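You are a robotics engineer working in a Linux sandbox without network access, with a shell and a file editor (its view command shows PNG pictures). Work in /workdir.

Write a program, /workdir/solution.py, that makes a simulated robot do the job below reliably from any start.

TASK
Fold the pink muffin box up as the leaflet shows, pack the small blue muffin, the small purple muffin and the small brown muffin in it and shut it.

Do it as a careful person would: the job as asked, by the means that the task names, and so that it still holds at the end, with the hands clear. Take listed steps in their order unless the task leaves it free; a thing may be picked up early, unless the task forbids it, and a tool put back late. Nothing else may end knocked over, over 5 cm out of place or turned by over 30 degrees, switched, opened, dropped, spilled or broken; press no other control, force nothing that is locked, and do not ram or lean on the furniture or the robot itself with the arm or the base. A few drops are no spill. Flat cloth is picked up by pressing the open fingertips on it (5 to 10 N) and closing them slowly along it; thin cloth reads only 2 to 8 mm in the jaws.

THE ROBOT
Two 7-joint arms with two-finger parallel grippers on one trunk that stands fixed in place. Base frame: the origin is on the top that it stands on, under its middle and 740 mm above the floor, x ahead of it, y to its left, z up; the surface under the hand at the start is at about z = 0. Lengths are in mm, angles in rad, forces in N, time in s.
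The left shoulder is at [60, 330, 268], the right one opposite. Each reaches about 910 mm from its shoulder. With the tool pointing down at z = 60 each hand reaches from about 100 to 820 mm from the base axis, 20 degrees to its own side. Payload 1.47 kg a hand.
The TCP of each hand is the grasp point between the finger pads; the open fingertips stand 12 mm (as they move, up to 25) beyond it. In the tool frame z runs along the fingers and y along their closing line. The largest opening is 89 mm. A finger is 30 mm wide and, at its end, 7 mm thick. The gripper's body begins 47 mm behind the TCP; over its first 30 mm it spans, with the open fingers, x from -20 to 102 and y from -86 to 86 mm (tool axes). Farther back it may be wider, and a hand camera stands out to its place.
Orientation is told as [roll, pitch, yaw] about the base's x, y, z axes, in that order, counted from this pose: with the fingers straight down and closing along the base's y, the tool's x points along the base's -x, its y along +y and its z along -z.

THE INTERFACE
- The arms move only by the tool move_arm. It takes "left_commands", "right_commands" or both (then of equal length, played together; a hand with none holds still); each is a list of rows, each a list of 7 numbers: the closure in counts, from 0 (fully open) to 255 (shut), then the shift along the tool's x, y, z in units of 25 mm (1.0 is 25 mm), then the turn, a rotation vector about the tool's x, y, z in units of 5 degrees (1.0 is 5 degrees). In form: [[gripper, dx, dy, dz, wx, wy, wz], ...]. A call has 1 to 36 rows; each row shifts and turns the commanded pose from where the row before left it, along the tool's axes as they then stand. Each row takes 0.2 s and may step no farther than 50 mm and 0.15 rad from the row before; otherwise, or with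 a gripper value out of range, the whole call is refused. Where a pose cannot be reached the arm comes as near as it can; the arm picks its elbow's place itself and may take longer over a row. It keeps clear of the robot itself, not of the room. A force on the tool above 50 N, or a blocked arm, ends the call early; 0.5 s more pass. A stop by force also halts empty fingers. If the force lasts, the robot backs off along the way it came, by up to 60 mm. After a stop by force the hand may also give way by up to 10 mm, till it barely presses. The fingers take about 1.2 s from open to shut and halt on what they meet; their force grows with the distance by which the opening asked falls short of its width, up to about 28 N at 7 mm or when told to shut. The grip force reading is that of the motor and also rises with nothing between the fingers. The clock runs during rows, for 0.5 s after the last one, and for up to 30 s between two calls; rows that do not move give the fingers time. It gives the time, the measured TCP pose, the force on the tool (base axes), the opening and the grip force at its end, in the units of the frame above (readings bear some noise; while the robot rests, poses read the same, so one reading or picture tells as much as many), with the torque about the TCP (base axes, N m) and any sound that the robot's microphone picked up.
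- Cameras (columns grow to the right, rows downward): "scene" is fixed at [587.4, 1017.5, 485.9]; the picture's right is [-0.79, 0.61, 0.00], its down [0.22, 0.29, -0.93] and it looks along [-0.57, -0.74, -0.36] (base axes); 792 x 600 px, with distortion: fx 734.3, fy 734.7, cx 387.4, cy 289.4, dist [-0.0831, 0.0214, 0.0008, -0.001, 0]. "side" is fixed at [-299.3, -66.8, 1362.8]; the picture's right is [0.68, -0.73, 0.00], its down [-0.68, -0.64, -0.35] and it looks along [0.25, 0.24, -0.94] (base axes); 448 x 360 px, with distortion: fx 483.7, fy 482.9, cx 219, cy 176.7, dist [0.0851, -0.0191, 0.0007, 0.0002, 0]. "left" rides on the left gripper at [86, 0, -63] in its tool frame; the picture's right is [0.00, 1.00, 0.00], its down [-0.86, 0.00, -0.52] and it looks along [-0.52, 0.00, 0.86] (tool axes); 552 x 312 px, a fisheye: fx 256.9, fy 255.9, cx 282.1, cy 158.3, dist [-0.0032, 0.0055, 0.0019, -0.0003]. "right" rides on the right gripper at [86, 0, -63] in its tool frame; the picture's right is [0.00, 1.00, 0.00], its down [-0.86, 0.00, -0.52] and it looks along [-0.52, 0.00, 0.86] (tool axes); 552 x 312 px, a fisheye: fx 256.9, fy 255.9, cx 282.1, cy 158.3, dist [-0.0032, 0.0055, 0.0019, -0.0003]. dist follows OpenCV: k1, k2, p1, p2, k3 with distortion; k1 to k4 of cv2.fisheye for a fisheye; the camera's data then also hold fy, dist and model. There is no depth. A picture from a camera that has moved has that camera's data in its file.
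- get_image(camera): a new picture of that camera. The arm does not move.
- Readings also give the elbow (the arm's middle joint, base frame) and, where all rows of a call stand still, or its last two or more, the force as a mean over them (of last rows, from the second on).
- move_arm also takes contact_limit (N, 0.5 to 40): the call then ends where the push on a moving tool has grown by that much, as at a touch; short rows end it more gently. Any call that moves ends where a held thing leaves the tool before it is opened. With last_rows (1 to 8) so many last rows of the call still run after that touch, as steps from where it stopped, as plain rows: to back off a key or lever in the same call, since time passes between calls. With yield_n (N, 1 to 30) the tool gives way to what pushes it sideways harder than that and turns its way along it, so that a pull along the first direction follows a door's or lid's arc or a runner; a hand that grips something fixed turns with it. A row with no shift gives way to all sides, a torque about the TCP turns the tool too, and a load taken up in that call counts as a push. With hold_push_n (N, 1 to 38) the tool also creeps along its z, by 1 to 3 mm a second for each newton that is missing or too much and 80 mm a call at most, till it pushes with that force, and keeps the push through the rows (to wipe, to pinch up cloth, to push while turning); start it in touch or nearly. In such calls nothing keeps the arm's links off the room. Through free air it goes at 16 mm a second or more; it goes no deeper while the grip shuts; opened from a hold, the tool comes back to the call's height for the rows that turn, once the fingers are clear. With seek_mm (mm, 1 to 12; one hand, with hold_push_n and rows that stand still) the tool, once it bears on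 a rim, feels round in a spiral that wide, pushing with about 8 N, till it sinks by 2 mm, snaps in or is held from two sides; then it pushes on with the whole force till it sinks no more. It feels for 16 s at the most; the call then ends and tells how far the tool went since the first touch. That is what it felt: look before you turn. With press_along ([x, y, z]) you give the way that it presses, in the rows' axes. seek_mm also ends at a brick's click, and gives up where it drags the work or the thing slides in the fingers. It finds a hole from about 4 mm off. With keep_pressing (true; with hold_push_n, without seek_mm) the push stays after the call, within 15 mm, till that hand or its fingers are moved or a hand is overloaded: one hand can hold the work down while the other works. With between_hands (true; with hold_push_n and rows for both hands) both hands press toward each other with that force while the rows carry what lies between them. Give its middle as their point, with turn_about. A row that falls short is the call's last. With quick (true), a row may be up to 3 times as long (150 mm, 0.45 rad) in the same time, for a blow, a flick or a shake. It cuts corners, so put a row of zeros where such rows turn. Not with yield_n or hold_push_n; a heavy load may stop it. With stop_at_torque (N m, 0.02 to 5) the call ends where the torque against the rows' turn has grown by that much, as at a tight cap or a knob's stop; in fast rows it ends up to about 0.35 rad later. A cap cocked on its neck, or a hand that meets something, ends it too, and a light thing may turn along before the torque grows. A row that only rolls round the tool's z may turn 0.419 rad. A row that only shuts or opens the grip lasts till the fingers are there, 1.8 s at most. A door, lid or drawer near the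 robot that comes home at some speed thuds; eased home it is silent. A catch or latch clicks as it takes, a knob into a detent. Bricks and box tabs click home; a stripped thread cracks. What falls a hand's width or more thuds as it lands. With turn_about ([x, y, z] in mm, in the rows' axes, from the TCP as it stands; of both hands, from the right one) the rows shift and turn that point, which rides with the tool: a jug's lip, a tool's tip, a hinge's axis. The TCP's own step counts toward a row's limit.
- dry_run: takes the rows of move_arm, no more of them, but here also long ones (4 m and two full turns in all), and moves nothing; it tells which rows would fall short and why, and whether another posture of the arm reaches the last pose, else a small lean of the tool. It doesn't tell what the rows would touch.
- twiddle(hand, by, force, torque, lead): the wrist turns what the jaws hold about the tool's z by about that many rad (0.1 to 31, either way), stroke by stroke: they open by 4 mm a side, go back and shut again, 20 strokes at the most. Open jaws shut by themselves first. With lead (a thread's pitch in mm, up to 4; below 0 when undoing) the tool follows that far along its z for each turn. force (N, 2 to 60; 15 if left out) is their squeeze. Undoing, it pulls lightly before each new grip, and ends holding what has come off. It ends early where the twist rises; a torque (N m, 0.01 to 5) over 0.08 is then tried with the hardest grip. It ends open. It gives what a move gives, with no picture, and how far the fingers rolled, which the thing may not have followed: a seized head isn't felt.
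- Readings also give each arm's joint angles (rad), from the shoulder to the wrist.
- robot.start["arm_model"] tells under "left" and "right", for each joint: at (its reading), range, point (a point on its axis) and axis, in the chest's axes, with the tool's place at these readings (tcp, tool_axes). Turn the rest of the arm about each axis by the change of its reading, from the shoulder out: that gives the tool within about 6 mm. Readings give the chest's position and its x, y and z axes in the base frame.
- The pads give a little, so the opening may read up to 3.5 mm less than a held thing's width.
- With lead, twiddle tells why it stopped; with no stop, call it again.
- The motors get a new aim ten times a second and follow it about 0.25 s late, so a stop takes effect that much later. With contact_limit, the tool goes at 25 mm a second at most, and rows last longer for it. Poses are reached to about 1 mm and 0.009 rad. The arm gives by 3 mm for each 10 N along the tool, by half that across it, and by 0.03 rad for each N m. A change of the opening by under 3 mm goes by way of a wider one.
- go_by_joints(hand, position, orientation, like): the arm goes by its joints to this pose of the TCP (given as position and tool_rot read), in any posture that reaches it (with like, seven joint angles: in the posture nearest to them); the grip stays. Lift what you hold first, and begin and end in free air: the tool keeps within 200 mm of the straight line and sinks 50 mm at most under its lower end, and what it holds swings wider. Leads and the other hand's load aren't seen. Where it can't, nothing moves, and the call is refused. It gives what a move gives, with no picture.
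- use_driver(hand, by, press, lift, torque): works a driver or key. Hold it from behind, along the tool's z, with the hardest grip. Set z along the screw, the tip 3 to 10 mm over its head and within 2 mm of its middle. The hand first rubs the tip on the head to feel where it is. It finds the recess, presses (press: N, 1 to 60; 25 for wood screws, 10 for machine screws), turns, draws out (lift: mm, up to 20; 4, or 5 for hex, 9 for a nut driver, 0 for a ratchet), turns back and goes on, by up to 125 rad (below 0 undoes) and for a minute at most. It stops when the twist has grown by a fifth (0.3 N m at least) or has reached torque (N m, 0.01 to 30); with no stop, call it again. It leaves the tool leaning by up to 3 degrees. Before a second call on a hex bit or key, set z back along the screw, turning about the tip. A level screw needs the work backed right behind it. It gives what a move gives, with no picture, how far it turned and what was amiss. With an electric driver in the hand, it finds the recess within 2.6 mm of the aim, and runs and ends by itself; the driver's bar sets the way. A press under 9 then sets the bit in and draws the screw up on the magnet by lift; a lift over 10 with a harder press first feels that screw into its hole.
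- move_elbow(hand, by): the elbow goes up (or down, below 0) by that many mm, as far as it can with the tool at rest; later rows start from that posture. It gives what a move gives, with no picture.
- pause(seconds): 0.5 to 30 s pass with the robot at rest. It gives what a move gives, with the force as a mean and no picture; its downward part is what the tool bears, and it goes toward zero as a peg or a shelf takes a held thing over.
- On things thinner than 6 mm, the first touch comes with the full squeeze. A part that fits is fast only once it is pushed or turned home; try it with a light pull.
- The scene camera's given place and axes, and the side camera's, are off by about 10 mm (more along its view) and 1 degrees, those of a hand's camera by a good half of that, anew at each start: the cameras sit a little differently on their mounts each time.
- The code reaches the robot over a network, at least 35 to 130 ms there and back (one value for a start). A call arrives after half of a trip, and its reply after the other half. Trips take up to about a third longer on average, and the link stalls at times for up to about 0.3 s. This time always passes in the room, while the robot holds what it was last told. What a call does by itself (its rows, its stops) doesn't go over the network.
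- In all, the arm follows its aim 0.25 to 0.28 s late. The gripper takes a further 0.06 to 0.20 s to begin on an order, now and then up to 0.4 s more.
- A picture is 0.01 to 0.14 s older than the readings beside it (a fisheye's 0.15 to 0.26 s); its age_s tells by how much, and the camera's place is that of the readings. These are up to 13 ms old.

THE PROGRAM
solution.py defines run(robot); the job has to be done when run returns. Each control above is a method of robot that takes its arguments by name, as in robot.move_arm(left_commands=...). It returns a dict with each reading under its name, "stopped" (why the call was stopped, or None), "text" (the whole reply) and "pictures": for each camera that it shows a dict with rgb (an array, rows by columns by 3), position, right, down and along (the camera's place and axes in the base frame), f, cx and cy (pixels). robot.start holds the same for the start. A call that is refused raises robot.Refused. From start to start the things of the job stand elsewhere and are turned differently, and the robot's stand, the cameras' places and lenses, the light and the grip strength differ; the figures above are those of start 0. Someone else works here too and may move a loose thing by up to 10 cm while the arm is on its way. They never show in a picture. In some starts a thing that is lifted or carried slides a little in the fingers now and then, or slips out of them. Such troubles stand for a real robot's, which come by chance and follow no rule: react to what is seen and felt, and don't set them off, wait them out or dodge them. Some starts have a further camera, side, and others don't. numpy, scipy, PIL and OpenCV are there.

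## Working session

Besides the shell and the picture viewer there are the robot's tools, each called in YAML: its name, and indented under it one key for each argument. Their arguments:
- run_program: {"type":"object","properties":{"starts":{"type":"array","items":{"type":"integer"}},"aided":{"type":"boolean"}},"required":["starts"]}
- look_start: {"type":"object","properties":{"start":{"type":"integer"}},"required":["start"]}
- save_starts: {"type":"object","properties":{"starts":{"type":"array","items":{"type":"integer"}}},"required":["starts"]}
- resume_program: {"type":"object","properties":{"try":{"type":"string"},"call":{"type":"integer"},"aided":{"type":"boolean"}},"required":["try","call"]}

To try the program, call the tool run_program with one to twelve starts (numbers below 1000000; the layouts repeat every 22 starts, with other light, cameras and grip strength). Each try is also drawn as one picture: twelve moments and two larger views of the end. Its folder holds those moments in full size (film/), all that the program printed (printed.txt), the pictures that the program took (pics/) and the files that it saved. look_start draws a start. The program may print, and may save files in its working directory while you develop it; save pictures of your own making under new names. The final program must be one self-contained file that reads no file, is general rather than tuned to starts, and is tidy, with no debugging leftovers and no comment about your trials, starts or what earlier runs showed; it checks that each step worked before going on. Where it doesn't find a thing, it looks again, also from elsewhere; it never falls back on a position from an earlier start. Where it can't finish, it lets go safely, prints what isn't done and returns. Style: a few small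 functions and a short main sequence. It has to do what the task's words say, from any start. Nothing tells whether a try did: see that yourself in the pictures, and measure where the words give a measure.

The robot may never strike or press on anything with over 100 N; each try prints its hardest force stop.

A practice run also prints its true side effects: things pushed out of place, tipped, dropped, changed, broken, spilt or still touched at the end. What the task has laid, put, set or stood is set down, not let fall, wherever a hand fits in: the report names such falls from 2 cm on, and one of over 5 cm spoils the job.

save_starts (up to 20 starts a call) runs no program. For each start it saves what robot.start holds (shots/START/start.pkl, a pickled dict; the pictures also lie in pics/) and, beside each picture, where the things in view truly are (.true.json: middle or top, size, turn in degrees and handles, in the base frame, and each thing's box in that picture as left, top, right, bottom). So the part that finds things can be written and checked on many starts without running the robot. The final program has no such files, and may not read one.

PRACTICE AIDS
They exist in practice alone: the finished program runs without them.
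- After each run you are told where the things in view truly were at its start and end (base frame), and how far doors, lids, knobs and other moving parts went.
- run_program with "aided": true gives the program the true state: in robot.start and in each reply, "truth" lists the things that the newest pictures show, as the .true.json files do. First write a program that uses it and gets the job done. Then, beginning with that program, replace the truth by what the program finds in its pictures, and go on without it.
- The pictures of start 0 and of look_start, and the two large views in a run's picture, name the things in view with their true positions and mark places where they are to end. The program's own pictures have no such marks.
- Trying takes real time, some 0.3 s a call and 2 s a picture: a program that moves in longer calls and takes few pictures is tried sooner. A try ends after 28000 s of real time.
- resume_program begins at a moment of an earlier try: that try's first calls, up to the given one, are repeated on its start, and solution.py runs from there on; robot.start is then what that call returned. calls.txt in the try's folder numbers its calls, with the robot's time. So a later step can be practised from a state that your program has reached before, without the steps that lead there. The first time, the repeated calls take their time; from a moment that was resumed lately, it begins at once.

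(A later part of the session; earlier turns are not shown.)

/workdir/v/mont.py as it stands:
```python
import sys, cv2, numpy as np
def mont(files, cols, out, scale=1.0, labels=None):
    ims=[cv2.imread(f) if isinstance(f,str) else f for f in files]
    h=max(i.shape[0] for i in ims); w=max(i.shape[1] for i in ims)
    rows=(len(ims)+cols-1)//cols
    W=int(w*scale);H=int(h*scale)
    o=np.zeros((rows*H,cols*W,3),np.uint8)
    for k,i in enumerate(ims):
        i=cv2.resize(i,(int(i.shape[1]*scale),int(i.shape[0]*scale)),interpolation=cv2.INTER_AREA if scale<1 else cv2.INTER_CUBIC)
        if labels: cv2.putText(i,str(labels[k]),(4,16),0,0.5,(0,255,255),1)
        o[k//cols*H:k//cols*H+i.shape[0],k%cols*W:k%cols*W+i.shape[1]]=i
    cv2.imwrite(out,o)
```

View /workdir/v/sides.png

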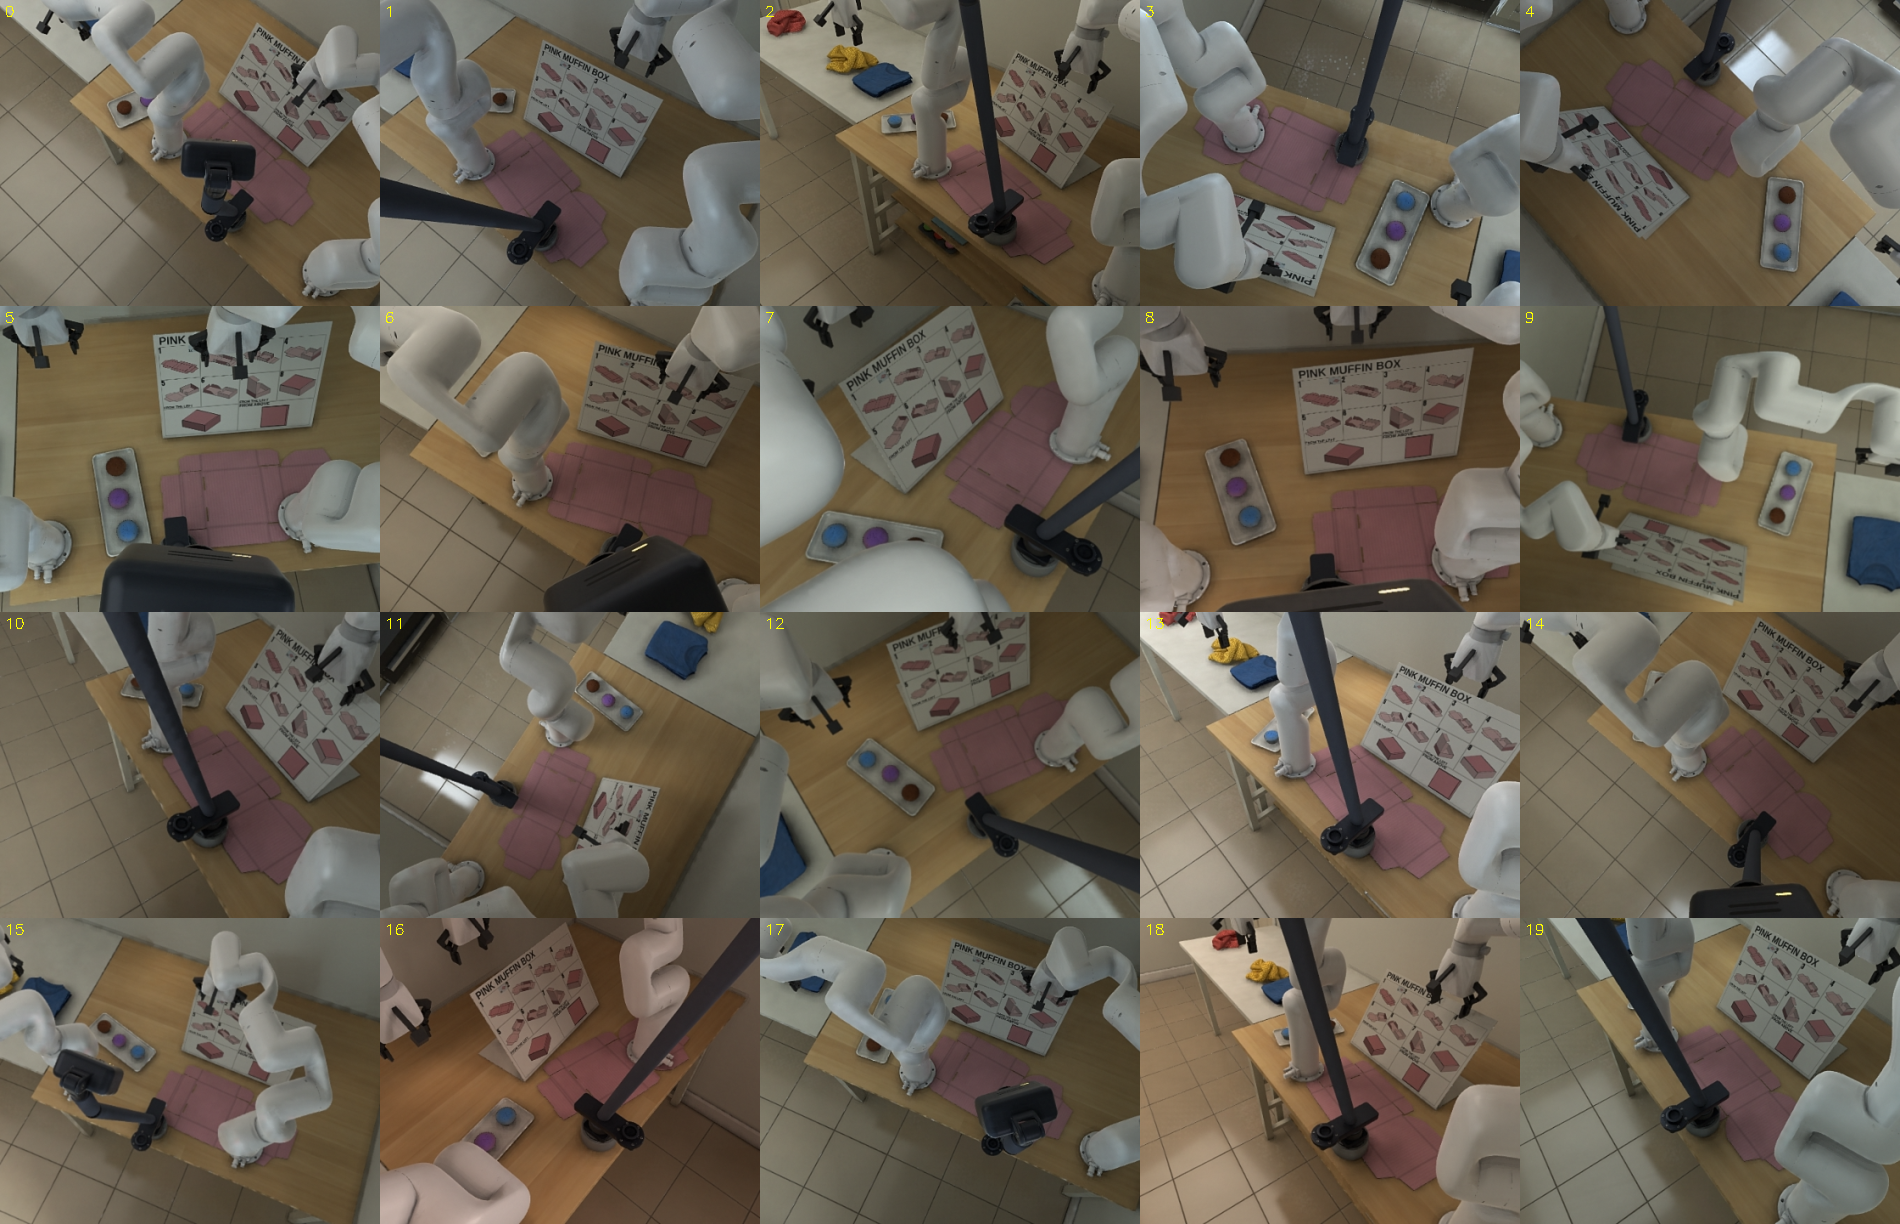

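View /workdir/v/a.png

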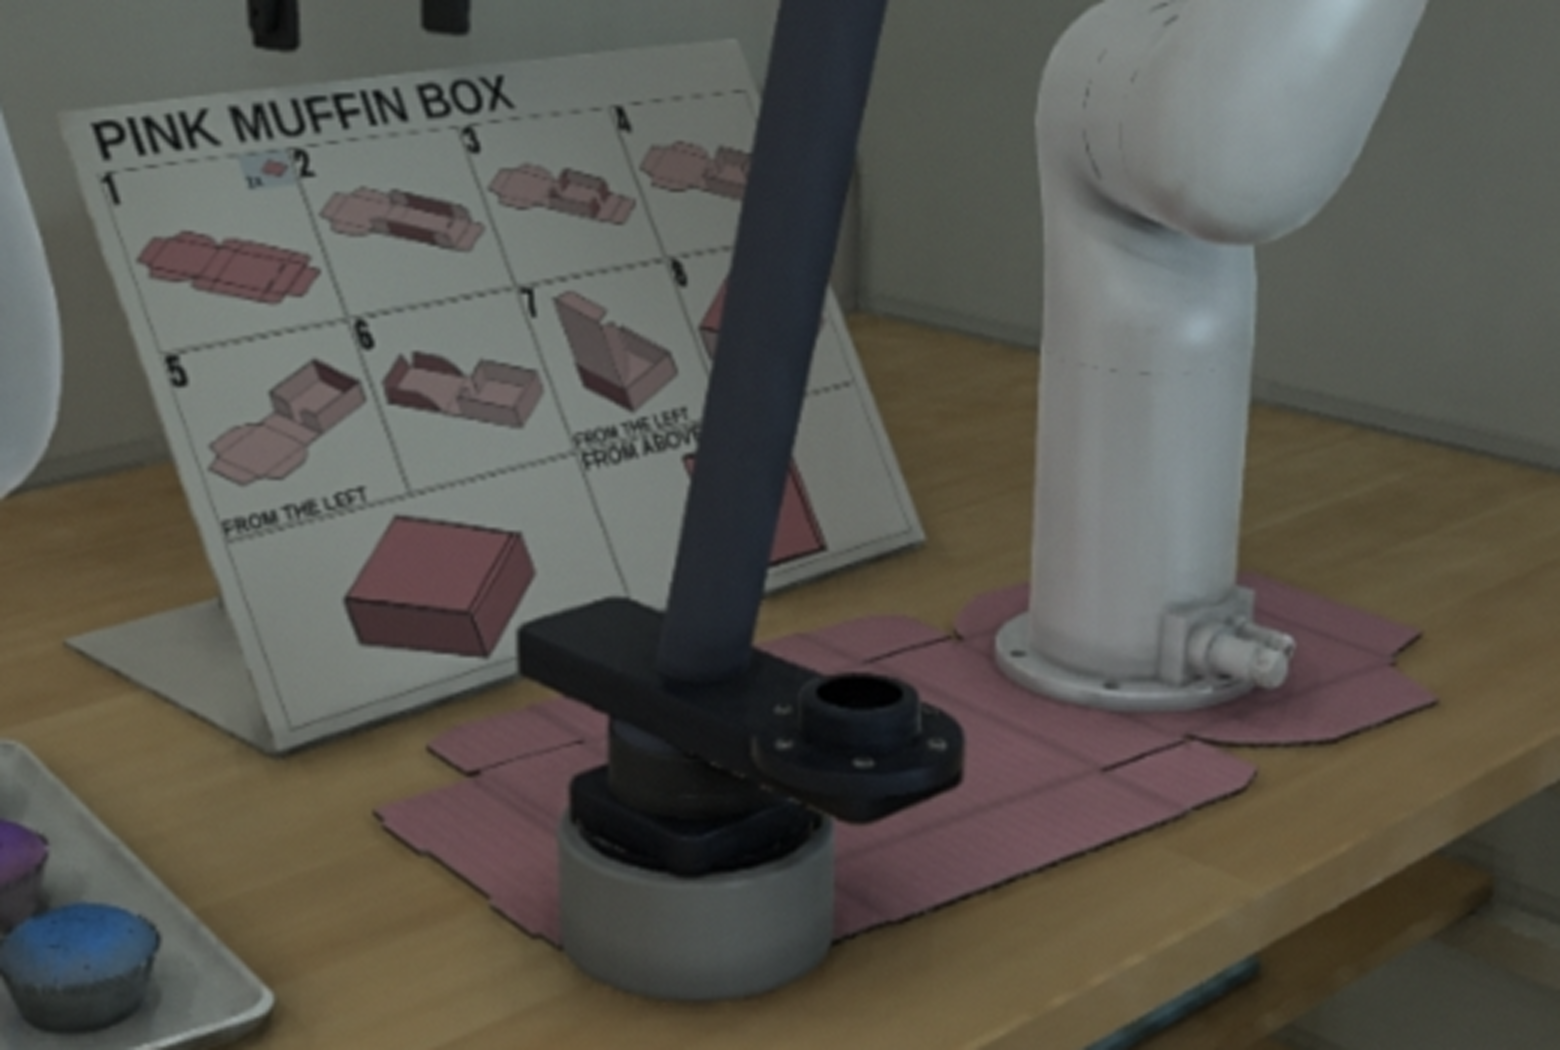

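```bash
cd /workdir; mkdir -p dev; cat > dev/lib0.py <<'E'
import numpy as np, cv2, time, os, pickle
from scipy.spatial.transform import Rotation as Rot
np.set_printoptions(precision=1, suppress=True, linewidth=200)
R0 = np.diag([-1.0, 1.0, -1.0])
def rpy2R(r): return Rot.from_euler('xyz', r).as_matrix() @ R0
def R2rpy(R): return Rot.from_matrix(R @ R0).as_euler('xyz')
def RD(roll=0, pitch=0, yaw=0): return rpy2R(np.radians([roll, pitch, yaw]))
class Bot:
    def __init__(s, robot):
        s.r = robot; s.last = robot.start
        s.grip = {h: int(np.clip((88.9 - s.last[h + '_grip_width']) / 88.9 * 255, 0, 255)) for h in ('left', 'right')}
    def pose(s, h):
        return np.array(s.last[h + '_position'], float), rpy2R(s.last[h + '_tool_rot'])
    def rows(s, h, way, step=40, turn=0.13):
        p, R = s.pose(h); out = []
        for w in way:
            q, Q = np.array(w[0], float), w[1]
            g = w[2] if len(w) > 2 and w[2] is not None else s.grip[h]
            s.grip[h] = g
            rv = Rot.from_matrix(R.T @ Q).as_rotvec()
            n = max(1, int(np.ceil(max(np.linalg.norm(q - p) / step, np.linalg.norm(rv) / turn))))
            d = (q - p) / n
            for i in range(n):
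                out.append([g, *(R.T @ d / 25), *(np.degrees(rv / n) / 5)])
                R = R @ Rot.from_rotvec(rv / n).as_matrix()
            p, R = q, Q
        return [[float(x) for x in r] for r in out]
    def go(s, h, way, step=40, turn=0.13, **kw):
        rows = s.rows(h, way, step, turn)
        for i in range(0, len(rows), 36):
            s.last = s.r.move_arm(**{h + '_commands': rows[i:i + 36]}, **kw)
            if s.last['stopped']: break
        p, R = s.pose(h)
        print(h, 't', s.last['clock'], 'p', p, 'err', p - np.array(way[-1][0]), 'rot', np.degrees(s.last[h + '_tool_rot']), 'F', s.last[h + '_wrist_force'], 'w', s.last[h + '_grip_width'], s.last['stopped'])
        return s.last
    def pic(s, cam):
        r = s.r.get_image(camera=cam)
        return r
E
cat > dev/e1.py <<'E'
def run(robot):
    print(os.getcwd(), os.listdir('.'))
    b = Bot(robot)
    print([k for k in dir(robot) if not k.startswith('_')])
    for y, x, z, pitch in [(20,330,270,-25),(120,330,270,-25),(220,330,270,-25),(220,300,190,-25),(120,300,190,-25),(20,300,190,-25)]:
        r = b.go('right', [((x,y,z), RD(0,pitch,0))])
        print(r['text'], list(r.keys()), list(r['pictures'].keys()))
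        r = b.pic('right')
    print(r['text'], list(r.keys()))
    for y in (150, 0):
        b.go('right', [((260,y,230), RD(0,30,0))])
        b.pic('right')
    b.pic('scene')
E
cat dev/lib0.py dev/e1.py > solution.py
```

```text
(no output)
```

run_program:
  starts: [0]
  aided: true

```text
start 0: the program ran to its end; ended at 12 s after 17 calls; force stops 0; side effects: none; picture: runs/002_start0/film.png
truly, at the start (base frame, mm): pink muffin box middle [194.0, 155.0, 2.0], turned 176.0 degrees; small blue muffin middle [206.0, 473.0, 21.0], turned -111.0 degrees; pink muffin box inside top [194.0, 153.0, 3.0], turned 176.0 degrees; small purple muffin middle [121.0, 497.0, 21.0], turned -41.0 degrees; small brown muffin middle [42.0, 537.0, 21.0], turned 29.0 degrees; box leaflet middle [417.0, 121.0, 133.0], turned -92.0 degrees; pink muffin box left back ear middle [289.0, 41.0, 2.0], turned to 0.0 degrees (shut 90.0, open 0.0); pink muffin box left side middle [296.0, 148.0, 2.0], turned to -0.0 degrees (shut 90.0, open 0.0); pink muffin box left lid wing middle [271.0, -64.0, 2.0], turned to 0.0 degrees (shut 90.0, open 0.0); pink muffin box back wall middle [187.0, 48.0, 2.0], turned to -0.0 degrees (shut 90.0, open 0.0); pink muffin box left front ear middle [303.0, 255.0, 2.0], turned to -0.0 degrees (shut 90.0, open 0.0); pink muffin box lid middle [180.0, -54.0, 2.0], turned to 0.0 degrees (shut 90.0, open 0.0); folded blue t-shirt middle [292.0, 871.0, 31.0], turned -89.0 degrees; long platter middle [123.0, 501.0, 6.0], turned 69.0 degrees; folded navy t-shirt middle [295.0, 875.0, 10.0], turned -91.0 degrees; pink muffin box front wall middle [202.0, 262.0, 2.0], turned to -0.0 degrees (shut 90.0, open 0.0)
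truly, at the end (base frame, mm): pink muffin box middle [194.0, 155.0, 2.0], turned 176.0 degrees; small blue muffin middle [206.0, 473.0, 21.0], turned -111.0 degrees; pink muffin box inside top [194.0, 153.0, 3.0], turned 176.0 degrees; small purple muffin middle [121.0, 497.0, 21.0], turned -41.0 degrees; small brown muffin middle [42.0, 537.0, 21.0], turned 29.0 degrees; pink muffin box left back ear middle [289.0, 41.0, 2.0], turned to 0.0 degrees (shut 90.0, open 0.0); pink muffin box left lid wing middle [271.0, -64.0, 2.0], turned to 0.0 degrees (shut 90.0, open 0.0); box leaflet middle [417.0, 121.0, 133.0], turned -92.0 degrees; pink muffin box back wall middle [187.0, 48.0, 2.0], turned to -0.0 degrees (shut 90.0, open 0.0); pink muffin box lid middle [180.0, -54.0, 2.0], turned to 0.0 degrees (shut 90.0, open 0.0); pink muffin box left side middle [296.0, 148.0, 2.0], turned to -0.0 degrees (shut 90.0, open 0.0); pink muffin box lid flap middle [174.0, -151.0, 2.0], turned to 0.0 degrees (shut 90.0, open 0.0); pink muffin box right lid wing middle [89.0, -51.0, 2.0], turned to 0.0 degrees (shut 90.0, open 0.0); pink muffin box right back ear middle [85.0, 55.0, 2.0], turned to 0.0 degrees (shut 90.0, open 0.0); pink muffin box right side middle [92.0, 162.0, 2.0], turned to -0.0 degrees (shut 90.0, open 0.0); pink muffin box left front ear middle [303.0, 255.0, 2.0], turned to -0.0 degrees (shut 90.0, open 0.0)
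truly, parts that move: pink muffin box left back ear turns from 90 (shut) to 0 (open) degrees: 0 at the start, 0 to 0 on the way, 0 at the end; pink muffin box left side turns from 90 (shut) to 0 (open) degrees: -0 at the start, -0 to -0 on the way, -0 at the end; pink muffin box left lid wing turns from 90 (shut) to 0 (open) degrees: 0 at the start, 0 to 0 on the way, 0 at the end; pink muffin box back wall turns from 90 (shut) to 0 (open) degrees: -0 at the start, -0 to -0 on the way, -0 at the end; pink muffin box left front ear turns from 90 (shut) to 0 (open) degrees: -0 at the start, -0 to -0 on the way, -0 at the end; pink muffin box lid turns from 90 (shut) to 0 (open) degrees: 0 at the start, 0 to 0 on the way, 0 at the end; pink muffin box front wall turns from 90 (shut) to 0 (open) degrees: -0 at the start, -0 to -0 on the way, -0 at the end; pink muffin box lid flap turns from 90 (shut) to 0 (open) degrees: 0 at the start, 0 to 0 on the way, 0 at the end
3]
left_elbow: [56.5, 305.7, 564.1]
right_position: [300.4, 120.1, 191.4]
right_tool_rot: [0.002, -0.441, 0.007]
right_wrist_force: [0.9, -0.3, 0.7]
right_moment: [0.04, 0.0, -0.02]
right_grip_width: 88.9
right_grip_force: 0.0
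right_joint angles: [0.876, 0.084, 0.354, 2.126, -0.595, 0.866, -1.545]
right_elbow: [96.5, -260.2, 552.9]
right joints allow a turn about the tool's z of: [4.538, -1.396]
chest position: [-0.1, -0.1, 267.8]
chest axes: [[1.0, -0.0001, 0.0], [0.0001, 1.0, 0.0], [0.0, 0.0, 1.0]] ['stopped', 'text', 'clock', 'left_position', 'left_tool_rot', 'left_wrist_force', 'left_moment', 'left_grip_width', 'left_grip_force', 'left_joint angles', 'left_elbow', 'right_position', 'right_tool_rot', 'right_wrist_force', 'right_moment', 'right_grip_width', 'right_grip_force', 'right_joint angles', 'right_elbow', "right joints allow a turn about the tool's z of", 'chest position', 'chest axes', 'truth', 'pictures'] []
right t 8.1 p [299.1  20.6 188.1] err [-0.9  0.6 -1.9] rot [ -0.2 -25.1   0. ] F [0.3, 0.5, 0.0] w 88.9 None
clock: 8.1
left_position: [68.2, 730.3, 283.1]
left_tool_rot: [0.0, 0.0, 0.0]
left_wrist_force: [-0.3, -0.2, -0.2]
left_moment: [0.0, 0.02, 0.01]
left_grip_width: 88.9
left_grip_force: 0.1
left_joint angles: [-1.541, -0.26, -0.009, 2.152, -0.002, 1.25, 1.593]
left_elbow: [56.5, 305.7, 564.1]
right_position: [299.1, 20.6, 188.1]
right_tool_rot: [-0.003, -0.438, 0.0]
right_wrist_force: [0.3, 0.5, 0.0]
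right_moment: [-0.03, 0.01, 0.04]
right_grip_width: 88.9
right_grip_force: 0.1
right_joint angles: [0.827, -0.223, 0.291, 2.471, -0.494, 0.75, -1.681]
right_elbow: [38.6, -330.1, 565.0]
right joints allow a turn about the tool's z of: [5.76, -1.396]
chest position: [-0.1, -0.1, 267.8]
chest axes: [[1.0, -0.0001, 0.0], [0.0001, 1.0, 0.0], [0.0, 0.0, 1.0]] ['stopped', 'text', 'clock', 'left_position', 'left_tool_rot', 'left_wrist_force', 'left_moment', 'left_grip_width', 'left_grip_force', 'left_joint angles', 'left_elbow', 'right_position', 'right_tool_rot', 'right_wrist_force', 'right_moment', 'right_grip_width', 'right_grip_force', 'right_joint angles', 'right_elbow', "right joints allow a turn about the tool's z of", 'chest position', 'chest axes', 'truth', 'pictures'] []
taken ['stopped', 'text', 'taken', 'truth', 'pictures']
right t 10.5 p [262.  150.8 230.6] err [2.  0.8 0.6] rot [ 0.  30.  -0.2] F [-0.3, 0.6, -0.5] w 88.9 None
right t 12.1 p [260.1   0.1 229.8] err [ 0.1  0.1 -0.2] rot [-0.1 30.2  0. ] F [0.7, 0.5, 1.1] w 88.9 None
```

```bash
cd /workdir; ls runs/002_start0 runs/002_start0/*/; cat runs/002_start0/calls.txt | cut -c1-300; head -c 1500 runs/002_start0/printed.txt; python3 - <<'E'
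import sys,glob; sys.path.insert(0,'v')
from mont import *
fs=sorted(glob.glob('runs/002_start0/pics/*right.png'))
print(fs)
mont(fs[1:7],2,'v/a.png',1.8)
E
```

```text
runs/002_start0:
calls.txt
film
film.png
pics
printed.txt
solution.py

runs/002_start0/film/:
00_0s.png
01_0s.png
02_5s.png
03_5s.png
04_5s.png
05_11s.png
06_11s.png
07_12s.png
08_12s.png
09_12s.png
10_12s.png
11_12s.png

runs/002_start0/pics/:
000_left.json
000_left.png
000_right.json
000_right.png
000_scene.json
000_scene.png
000_side.json
000_side.png
002_right.json
002_right.png
004_right.json
004_right.png
006_right.json
006_right.png
009_right.json
009_right.png
011_right.json
011_right.png
013_right.json
013_right.png
016_right.json
016_right.png
018_right.json
018_right.png
019_scene.json
019_scene.png
1 1.6 s move_arm
2 1.7 s get_image
3 2.9 s move_arm
4 2.9 s get_image
5 4.1 s move_arm
6 4.2 s get_image
7 5.4 s move_arm
8 5.5 s get_image
9 6.8 s move_arm
10 6.9 s get_image
11 8.1 s move_arm
12 8.2 s get_image
13 10.5 s move_arm
14 10.6 s get_image
15 12.1 s move_arm
16 12.2 s get_image
17 12.2 s get_image
/workdir/runs/002_start0 ['.link', 'solution.py', 'printed.txt', 'pics']
['Refused', 'start']
right t 1.6 p [330.4  19.4 269.8] err [ 0.4 -0.6 -0.2] rot [  0.1 -25.1   0.1] F [-0.2, 0.1, -0.4] w 88.9 None
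clock: 1.6
left_position: [68.1, 730.3, 283.1]
left_tool_rot: [0.0, 0.0, 0.0]
left_wrist_force: [-0.8, -1.0, -0.9]
left_moment: [0.01, 0.0, 0.04]
left_grip_width: 88.9
left_grip_force: 0.0
left_joint angles: [-1.541, -0.262, -0.009, 2.154, -0.002, 1.25, 1.593]
left_elbow: [56.5, 305.7, 564.1]
right_position: [330.4, 19.4, 269.8]
right_tool_rot: [0.002, -0.438, 0.002]
right_wrist_force: [-0.2, 0.1, -0.4]
right_moment: [-0.01, 0.01, 0.02]
right_grip_width: 88.9
right_grip_force: 0.1
right_joint angles: [0.843, -0.284, 0.213, 2.302, -0.4, 0.93, -1.88]
right_elbow: [28.8, -350.2, 561.8]
right joints allow a turn about the tool's z of: [5.76, -1.222]
chest position: [-0.1, -0.1, 267.8]
chest axes: [[1.0, 0.0, 0.0], [0.0, 1.0, 0.0], [0.0, 0.0, 1.0]] ['stopped', 'text', 'clock', 'left_position', 'left_tool_rot', 'left_wrist_force', 'left_moment', 'left_grip_width', 'left_grip_force', 'left_joint angles', 'left_elbow', 'right_position', 'right_tool_rot', 'right_wrist_force', 'right_moment', 'right_grip_width', 'right_grip_force', 'right_joint angles', 'right_elbow', "right joints allow a turn about the tool's z of", 'chest position', 'chest axes', 'truth', 'pictures'] []
right t 2.9 p [330.2 119.3 270. ] err [ 0.2 -0.7  0. ] rot [ -0.2 -24.8   0. ] F [-0.3, 0.7, -0.1] w 88.9 None
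cl['runs/002_start0/pics/000_right.png', 'runs/002_start0/pics/002_right.png', 'runs/002_start0/pics/004_right.png', 'runs/002_start0/pics/006_right.png', 'runs/002_start0/pics/009_right.png', 'runs/002_start0/pics/011_right.png', 'runs/002_start0/pics/013_right.png', 'runs/002_start0/pics/016_right.png', 'runs/002_start0/pics/018_right.png']
```

View /workdir/v/a.png

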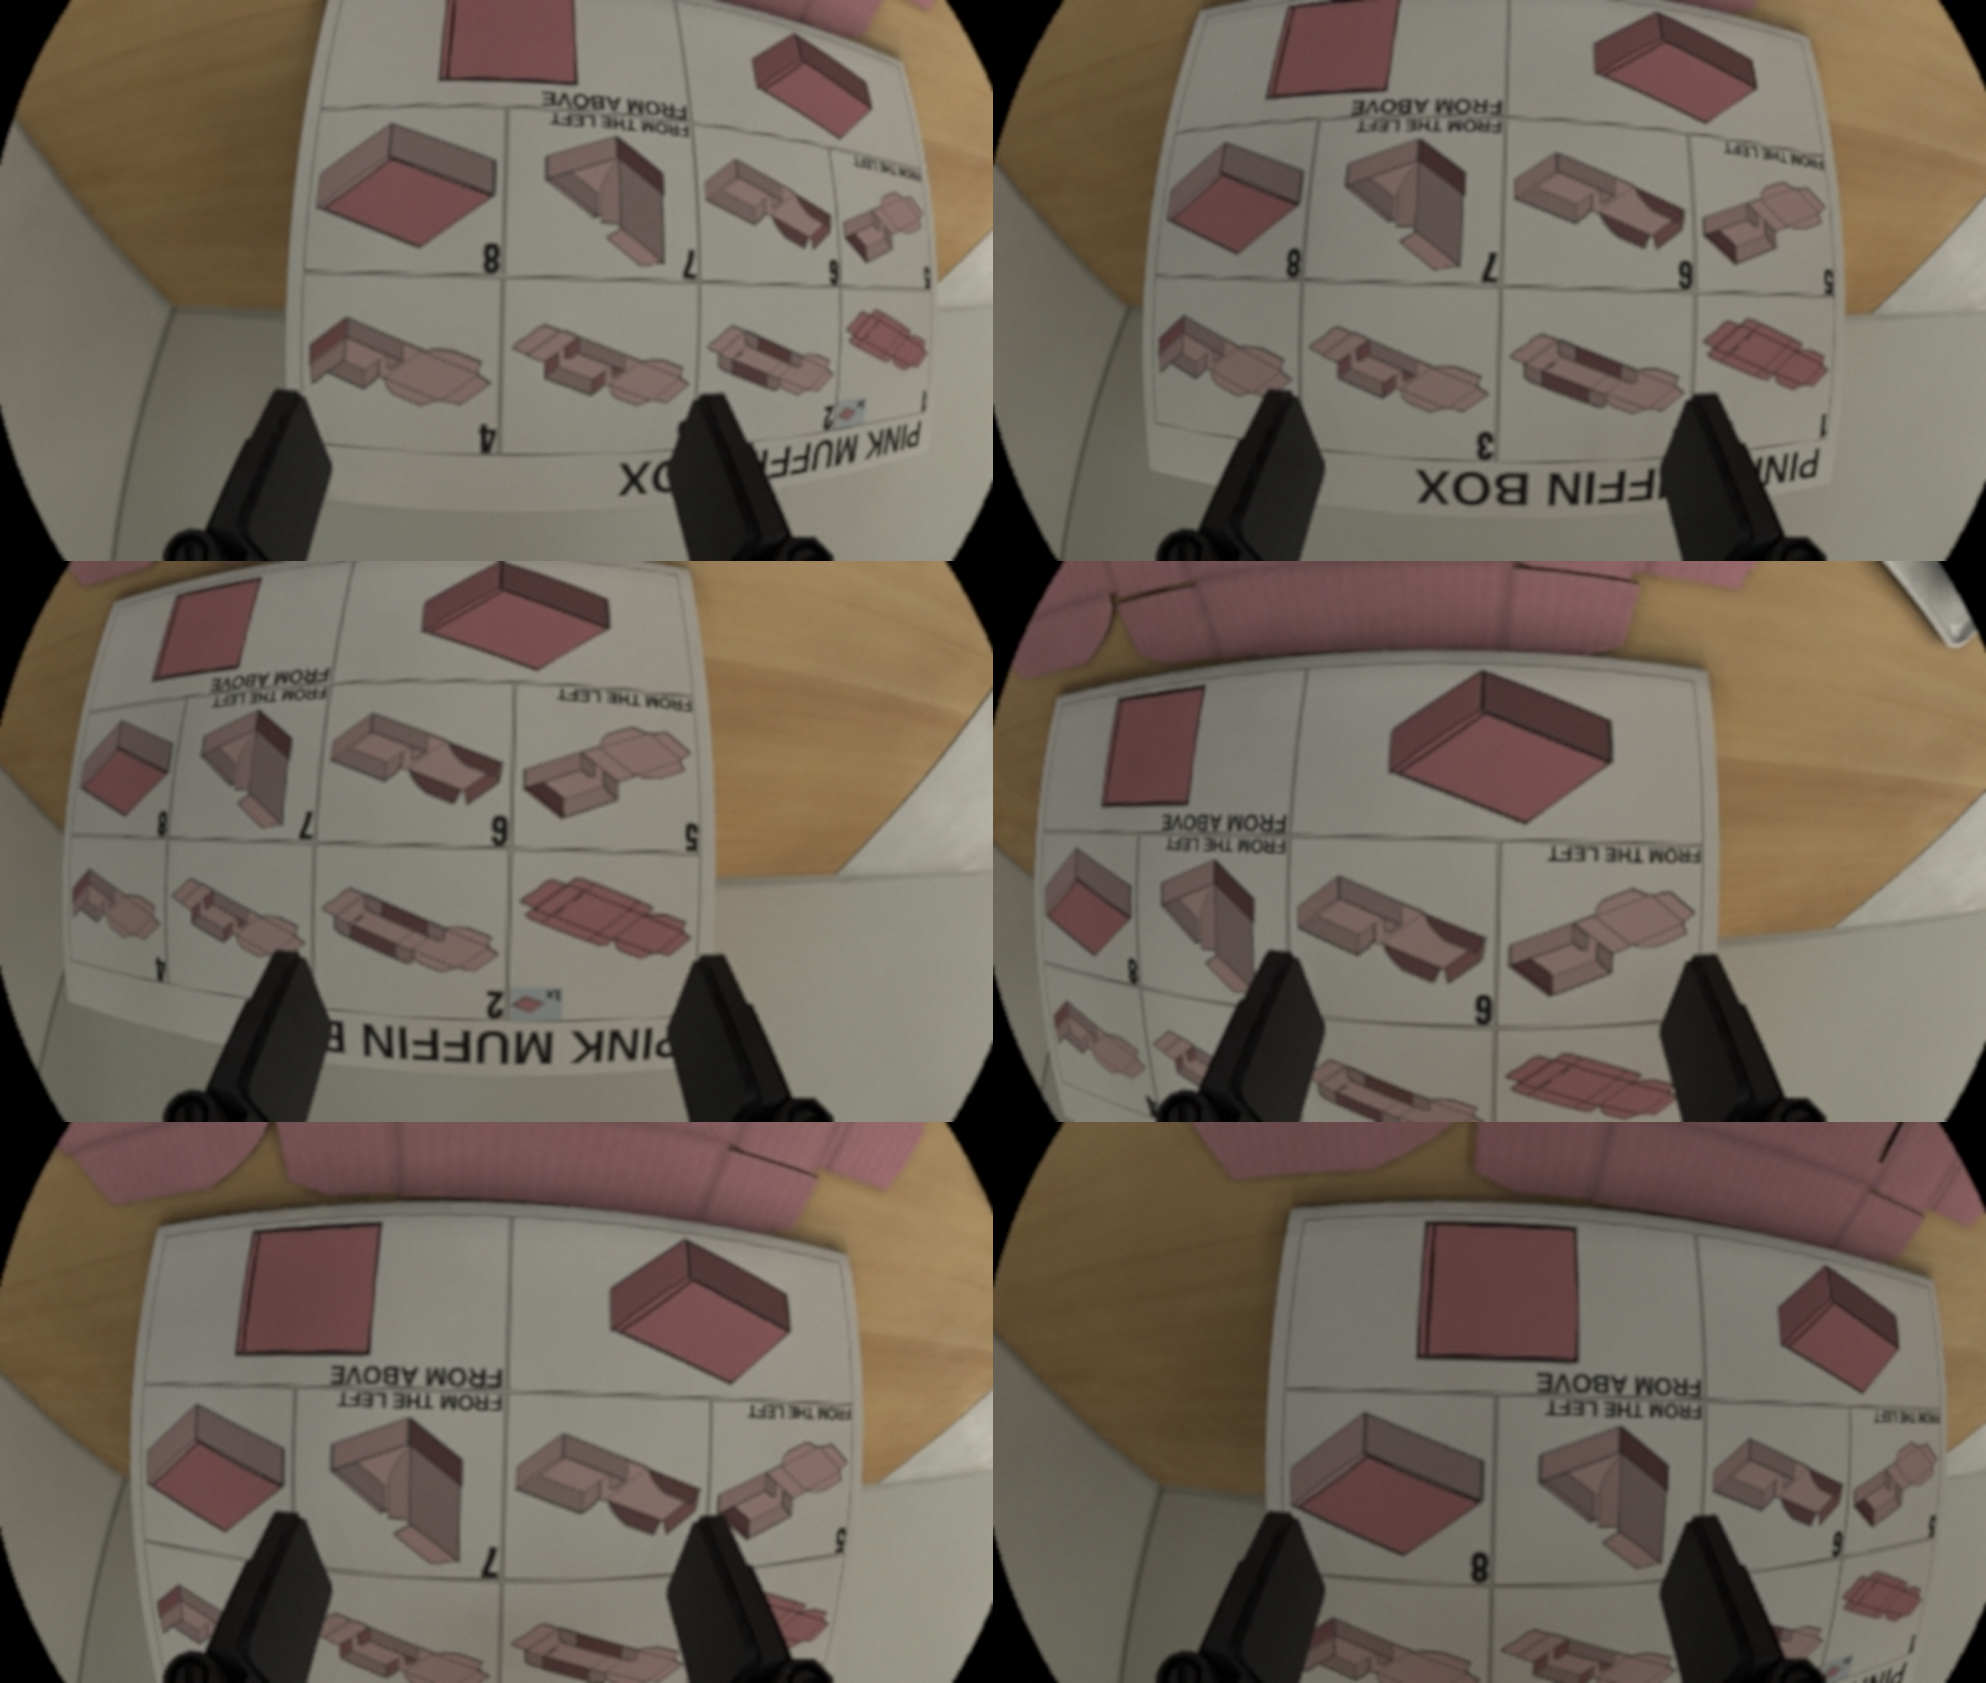

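```bash
cd /workdir; cat > v/cam.py <<'E'
import json, cv2, numpy as np
def load(png):
    c=json.load(open(png[:-4]+'.json')); c['rgb']=cv2.imread(png)[:,:,::-1].copy()
    for k in ('position','right','down','along','dist'): c[k]=np.array(c[k],float)
    return c
def project(c,P):
    P=np.asarray(P,float)-c['position']
    x,y,z=P@c['right'],P@c['down'],P@c['along']
    d=c['dist']
    if c['model']=='fisheye':
        r=np.hypot(x,y)+1e-9; t=np.arctan2(r,z); td=t*(1+d[0]*t**2+d[1]*t**4+d[2]*t**6+d[3]*t**8)
        u,v=x/r*td,y/r*td
    else:
        z=np.maximum(z,1e-6);a,b=x/z,y/z;r2=np.minimum(a*a+b*b,2);k=1+d[0]*r2+d[1]*r2**2+d[4]*r2**3
        u=a*k+2*d[2]*a*b+d[3]*(r2+2*a*a);v=b*k+d[2]*(r2+2*b*b)+2*d[3]*a*b
    return np.stack([c['f']*u+c['cx'],c['fy']*v+c['cy']],-1)
def plane(c,o,ex,ey,w,h,s):
    X,Y=np.meshgrid(np.arange(int(w*s))/s,np.arange(int(h*s))/s)
    P=np.array(o)+X[...,None]*np.array(ex)+Y[...,None]*np.array(ey)
    uv=project(c,P).astype(np.float32)
    return cv2.remap(c['rgb'],uv[...,0],uv[...,1],cv2.INTER_CUBIC)[:,:,::-1].copy()
E
python3 - <<'E'
import sys,glob; sys.path.insert(0,'v')
from mont import *
from cam import *
def crop(f,x0,y0,x1,y1):
    a=cv2.imread(f'runs/002_start0/pics/{f}_right.png')[y0:y1,x0:x1]
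    a=cv2.resize(a,(640,480),interpolation=cv2.INTER_CUBIC)[::-1,::-1]
    return np.clip(a*1.7,0,255).astype(np.uint8)
mont([crop('006',280,150,400,240),crop('006',170,150,290,240),crop('004',165,155,285,245),crop('002',165,155,285,245),
crop('009',280,160,400,250),crop('009',165,160,285,250),crop('013',280,160,400,250),crop('013',160,150,280,240),crop('009',210,50,360,160)],3,'v/a.png')
E
```

```text
(no output)
```

View /workdir/v/a.png

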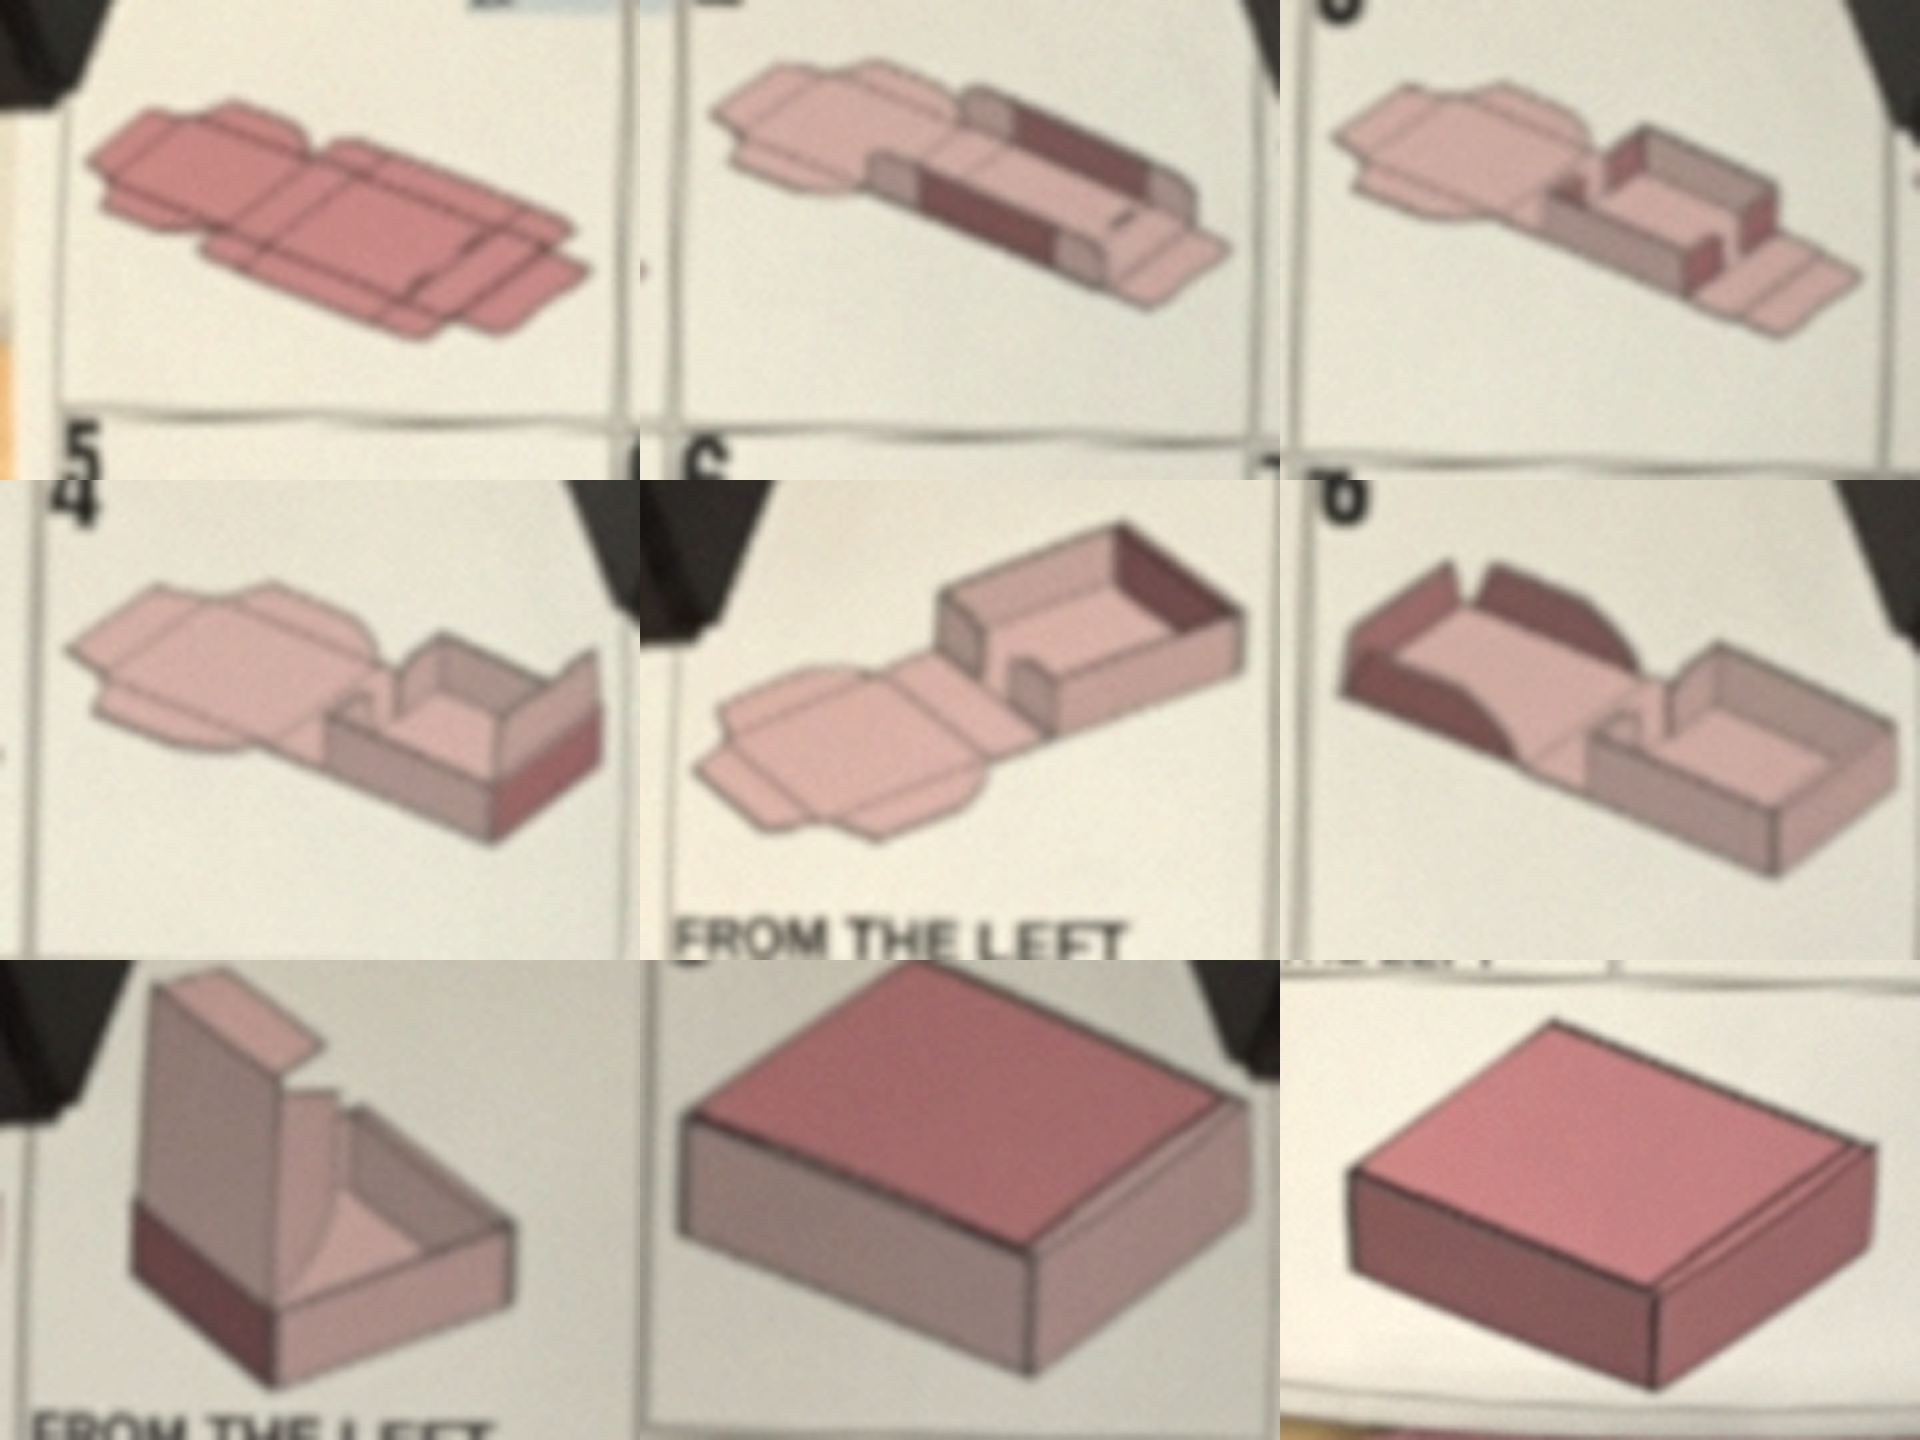

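```bash
cd /workdir; python3 - <<'E'
import sys,glob,json; sys.path.insert(0,'v')
from mont import *
from cam import *
ims=[]
yaw=np.radians(-4)
ex=np.array([np.cos(yaw),np.sin(yaw),0]);ey=np.array([-np.sin(yaw),np.cos(yaw),0])
for f in ['016','018']:
    c=load(f'runs/002_start0/pics/{f}_right.png')
    s=3
    o=np.array([194,155,3])-360*ey-150*ex
    a=plane(c,o,ey,ex,580,300,s)
    a=np.clip(a*1.5,0,255).astype(np.uint8)
    for v in range(-350,220,50):
        cv2.line(a,((v+360)*s,0),((v+360)*s,12),(0,255,255)); cv2.putText(a,str(v),((v+360)*s+2,25),0,0.5,(0,255,255))
    for u in range(-150,150,50):
        cv2.line(a,(0,(u+150)*s),(12,(u+150)*s),(0,255,255)); cv2.putText(a,str(u),(14,(u+150)*s+5),0,0.5,(0,255,255))
    ims.append(a)
mont(ims,1,'v/a.png')
for i in [0,7,10]:
    T={}
    for c in ['scene','side','left','right']:
        for t in json.load(open(f'shots/{i}/pics/000_{c}.true.json'))['things']:
            T[t['name']]=t
    b=T['pink muffin box']; y=np.radians(b['yaw']-180); R=np.array([[np.cos(y),-np.sin(y),0],[np.sin(y),np.cos(y),0],[0,0,1]])
    print(i,b)
    for n,t in T.items():
        if 'moves' in t: print(n,(np.array(t['centre'])-b['centre'])@R,(np.array(t['pivot'])-b['centre'])@R,t['axis'],t['shut_open'],[(np.array(h)-b['centre'])@R for h in t.get('handles',[])])
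E
```

```text
0 {'name': 'pink muffin box', 'centre': [194.0, 155.0, 2.0], 'size': [153.0, 163.0, 3.0], 'yaw': 176.0, 'tilt': 0, 'foot_top_z': [0.0, 3.0], 'box': [290, -121, 474, 28]}
pink muffin box left back ear [ 102.72082278 -107.09543672    0.        ] [103.69057719 -77.95680985   0.        ] [-1.0, 0.07, 0.0] [90.0, 0.0] [array([  92.21494013, -128.88135946,    0.        ])]
pink muffin box left side [102.23982844   0.13221197   0.        ] [77.16121424  0.38342823  0.        ] [-0.07, -1.0, 0.0] [90.0, 0.0] []
pink muffin box left lid wing [  92.08909962 -213.09527853    0.        ] [  72.7866003  -209.43283128    0.        ] [-0.07, -1.0, 0.0] [90.0, 0.0] [array([ 107.88963806, -224.01970003,    0.        ])]
pink muffin box back wall [   0.48099434 -107.22764869    0.        ] [  0.7322106  -82.14903449   0.        ] [-1.0, 0.07, 0.0] [90.0, 0.0] []
pink muffin box left front ear [101.7588341  107.35986066   0.        ] [102.78420779  78.36074673   0.        ] [1.0, -0.07, 0.0] [90.0, 0.0] [array([ 92.17392281, 129.74578203,   0.        ])]
pink muffin box lid [   0.61320631 -209.46747714    0.        ] [   0.29953456 -133.30382695    0.        ] [-1.0, 0.07, 0.0] [90.0, 0.0] []
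pink muffin box front wall [  0.51656971 107.29740517   0.        ] [ 0.33510993 81.22122691  0.        ] [1.0, -0.07, 0.0] [90.0, 0.0] []
7 {'name': 'pink muffin box', 'centre': [161.0, -194.0, 2.0], 'size': [153.0, 163.0, 3.0], 'yaw': 180.0, 'tilt': 0, 'foot_top_z': [0.0, 3.0]}
pink muffin box left front ear [102. 108.   0.] [103.  78.   0.] [1.0, 0.0, 0.0] [90.0, 0.0] [array([ 92., 130.,   0.])]
pink muffin box left side [102.   0.   0.] [76.  0.  0.] [0.0, -1.0, 0.0] [90.0, 0.0] []
10 {'name': 'pink muffin box', 'centre': [123.0, 125.0, 2.0], 'size': [153.0, 163.0, 3.0], 'yaw': 180.0, 'tilt': 0, 'foot_top_z': [0.0, 3.0], 'box': [255, -134, 431, -30]}
pink muffin box left back ear [ 102. -107.    0.] [103. -78.   0.] [-1.0, 0.0, 0.0] [90.0, 0.0] [array([  92., -129.,    0.])]
pink muffin box left side [102.   0.   0.] [76.  0.  0.] [0.0, -1.0, 0.0] [90.0, 0.0] []
pink muffin box left front ear [102. 107.   0.] [103.  78.   0.] [1.0, 0.0, 0.0] [90.0, 0.0] [array([ 92., 130.,   0.])]
pink muffin box left lid wing [  92. -213.    0.] [  72. -209.    0.] [0.0, -1.0, 0.0] [90.0, 0.0] [array([ 107., -225.,    0.])]
pink muffin box back wall [   0. -107.    0.] [  0. -82.   0.] [-1.0, 0.0, 0.0] [90.0, 0.0] []
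pink muffin box lid [   0. -209.    0.] [   0. -133.    0.] [-1.0, 0.0, 0.0] [90.0, 0.0] []
pink muffin box front wall [  0. 107.   0.] [ 0. 82.  0.] [1.0, 0.0, 0.0] [90.0, 0.0] []
pink muffin box wall top [  0. 136.   0.] [  0. 133.   0.] [1.0, 0.0, 0.0] [90.0, 0.0] []
```

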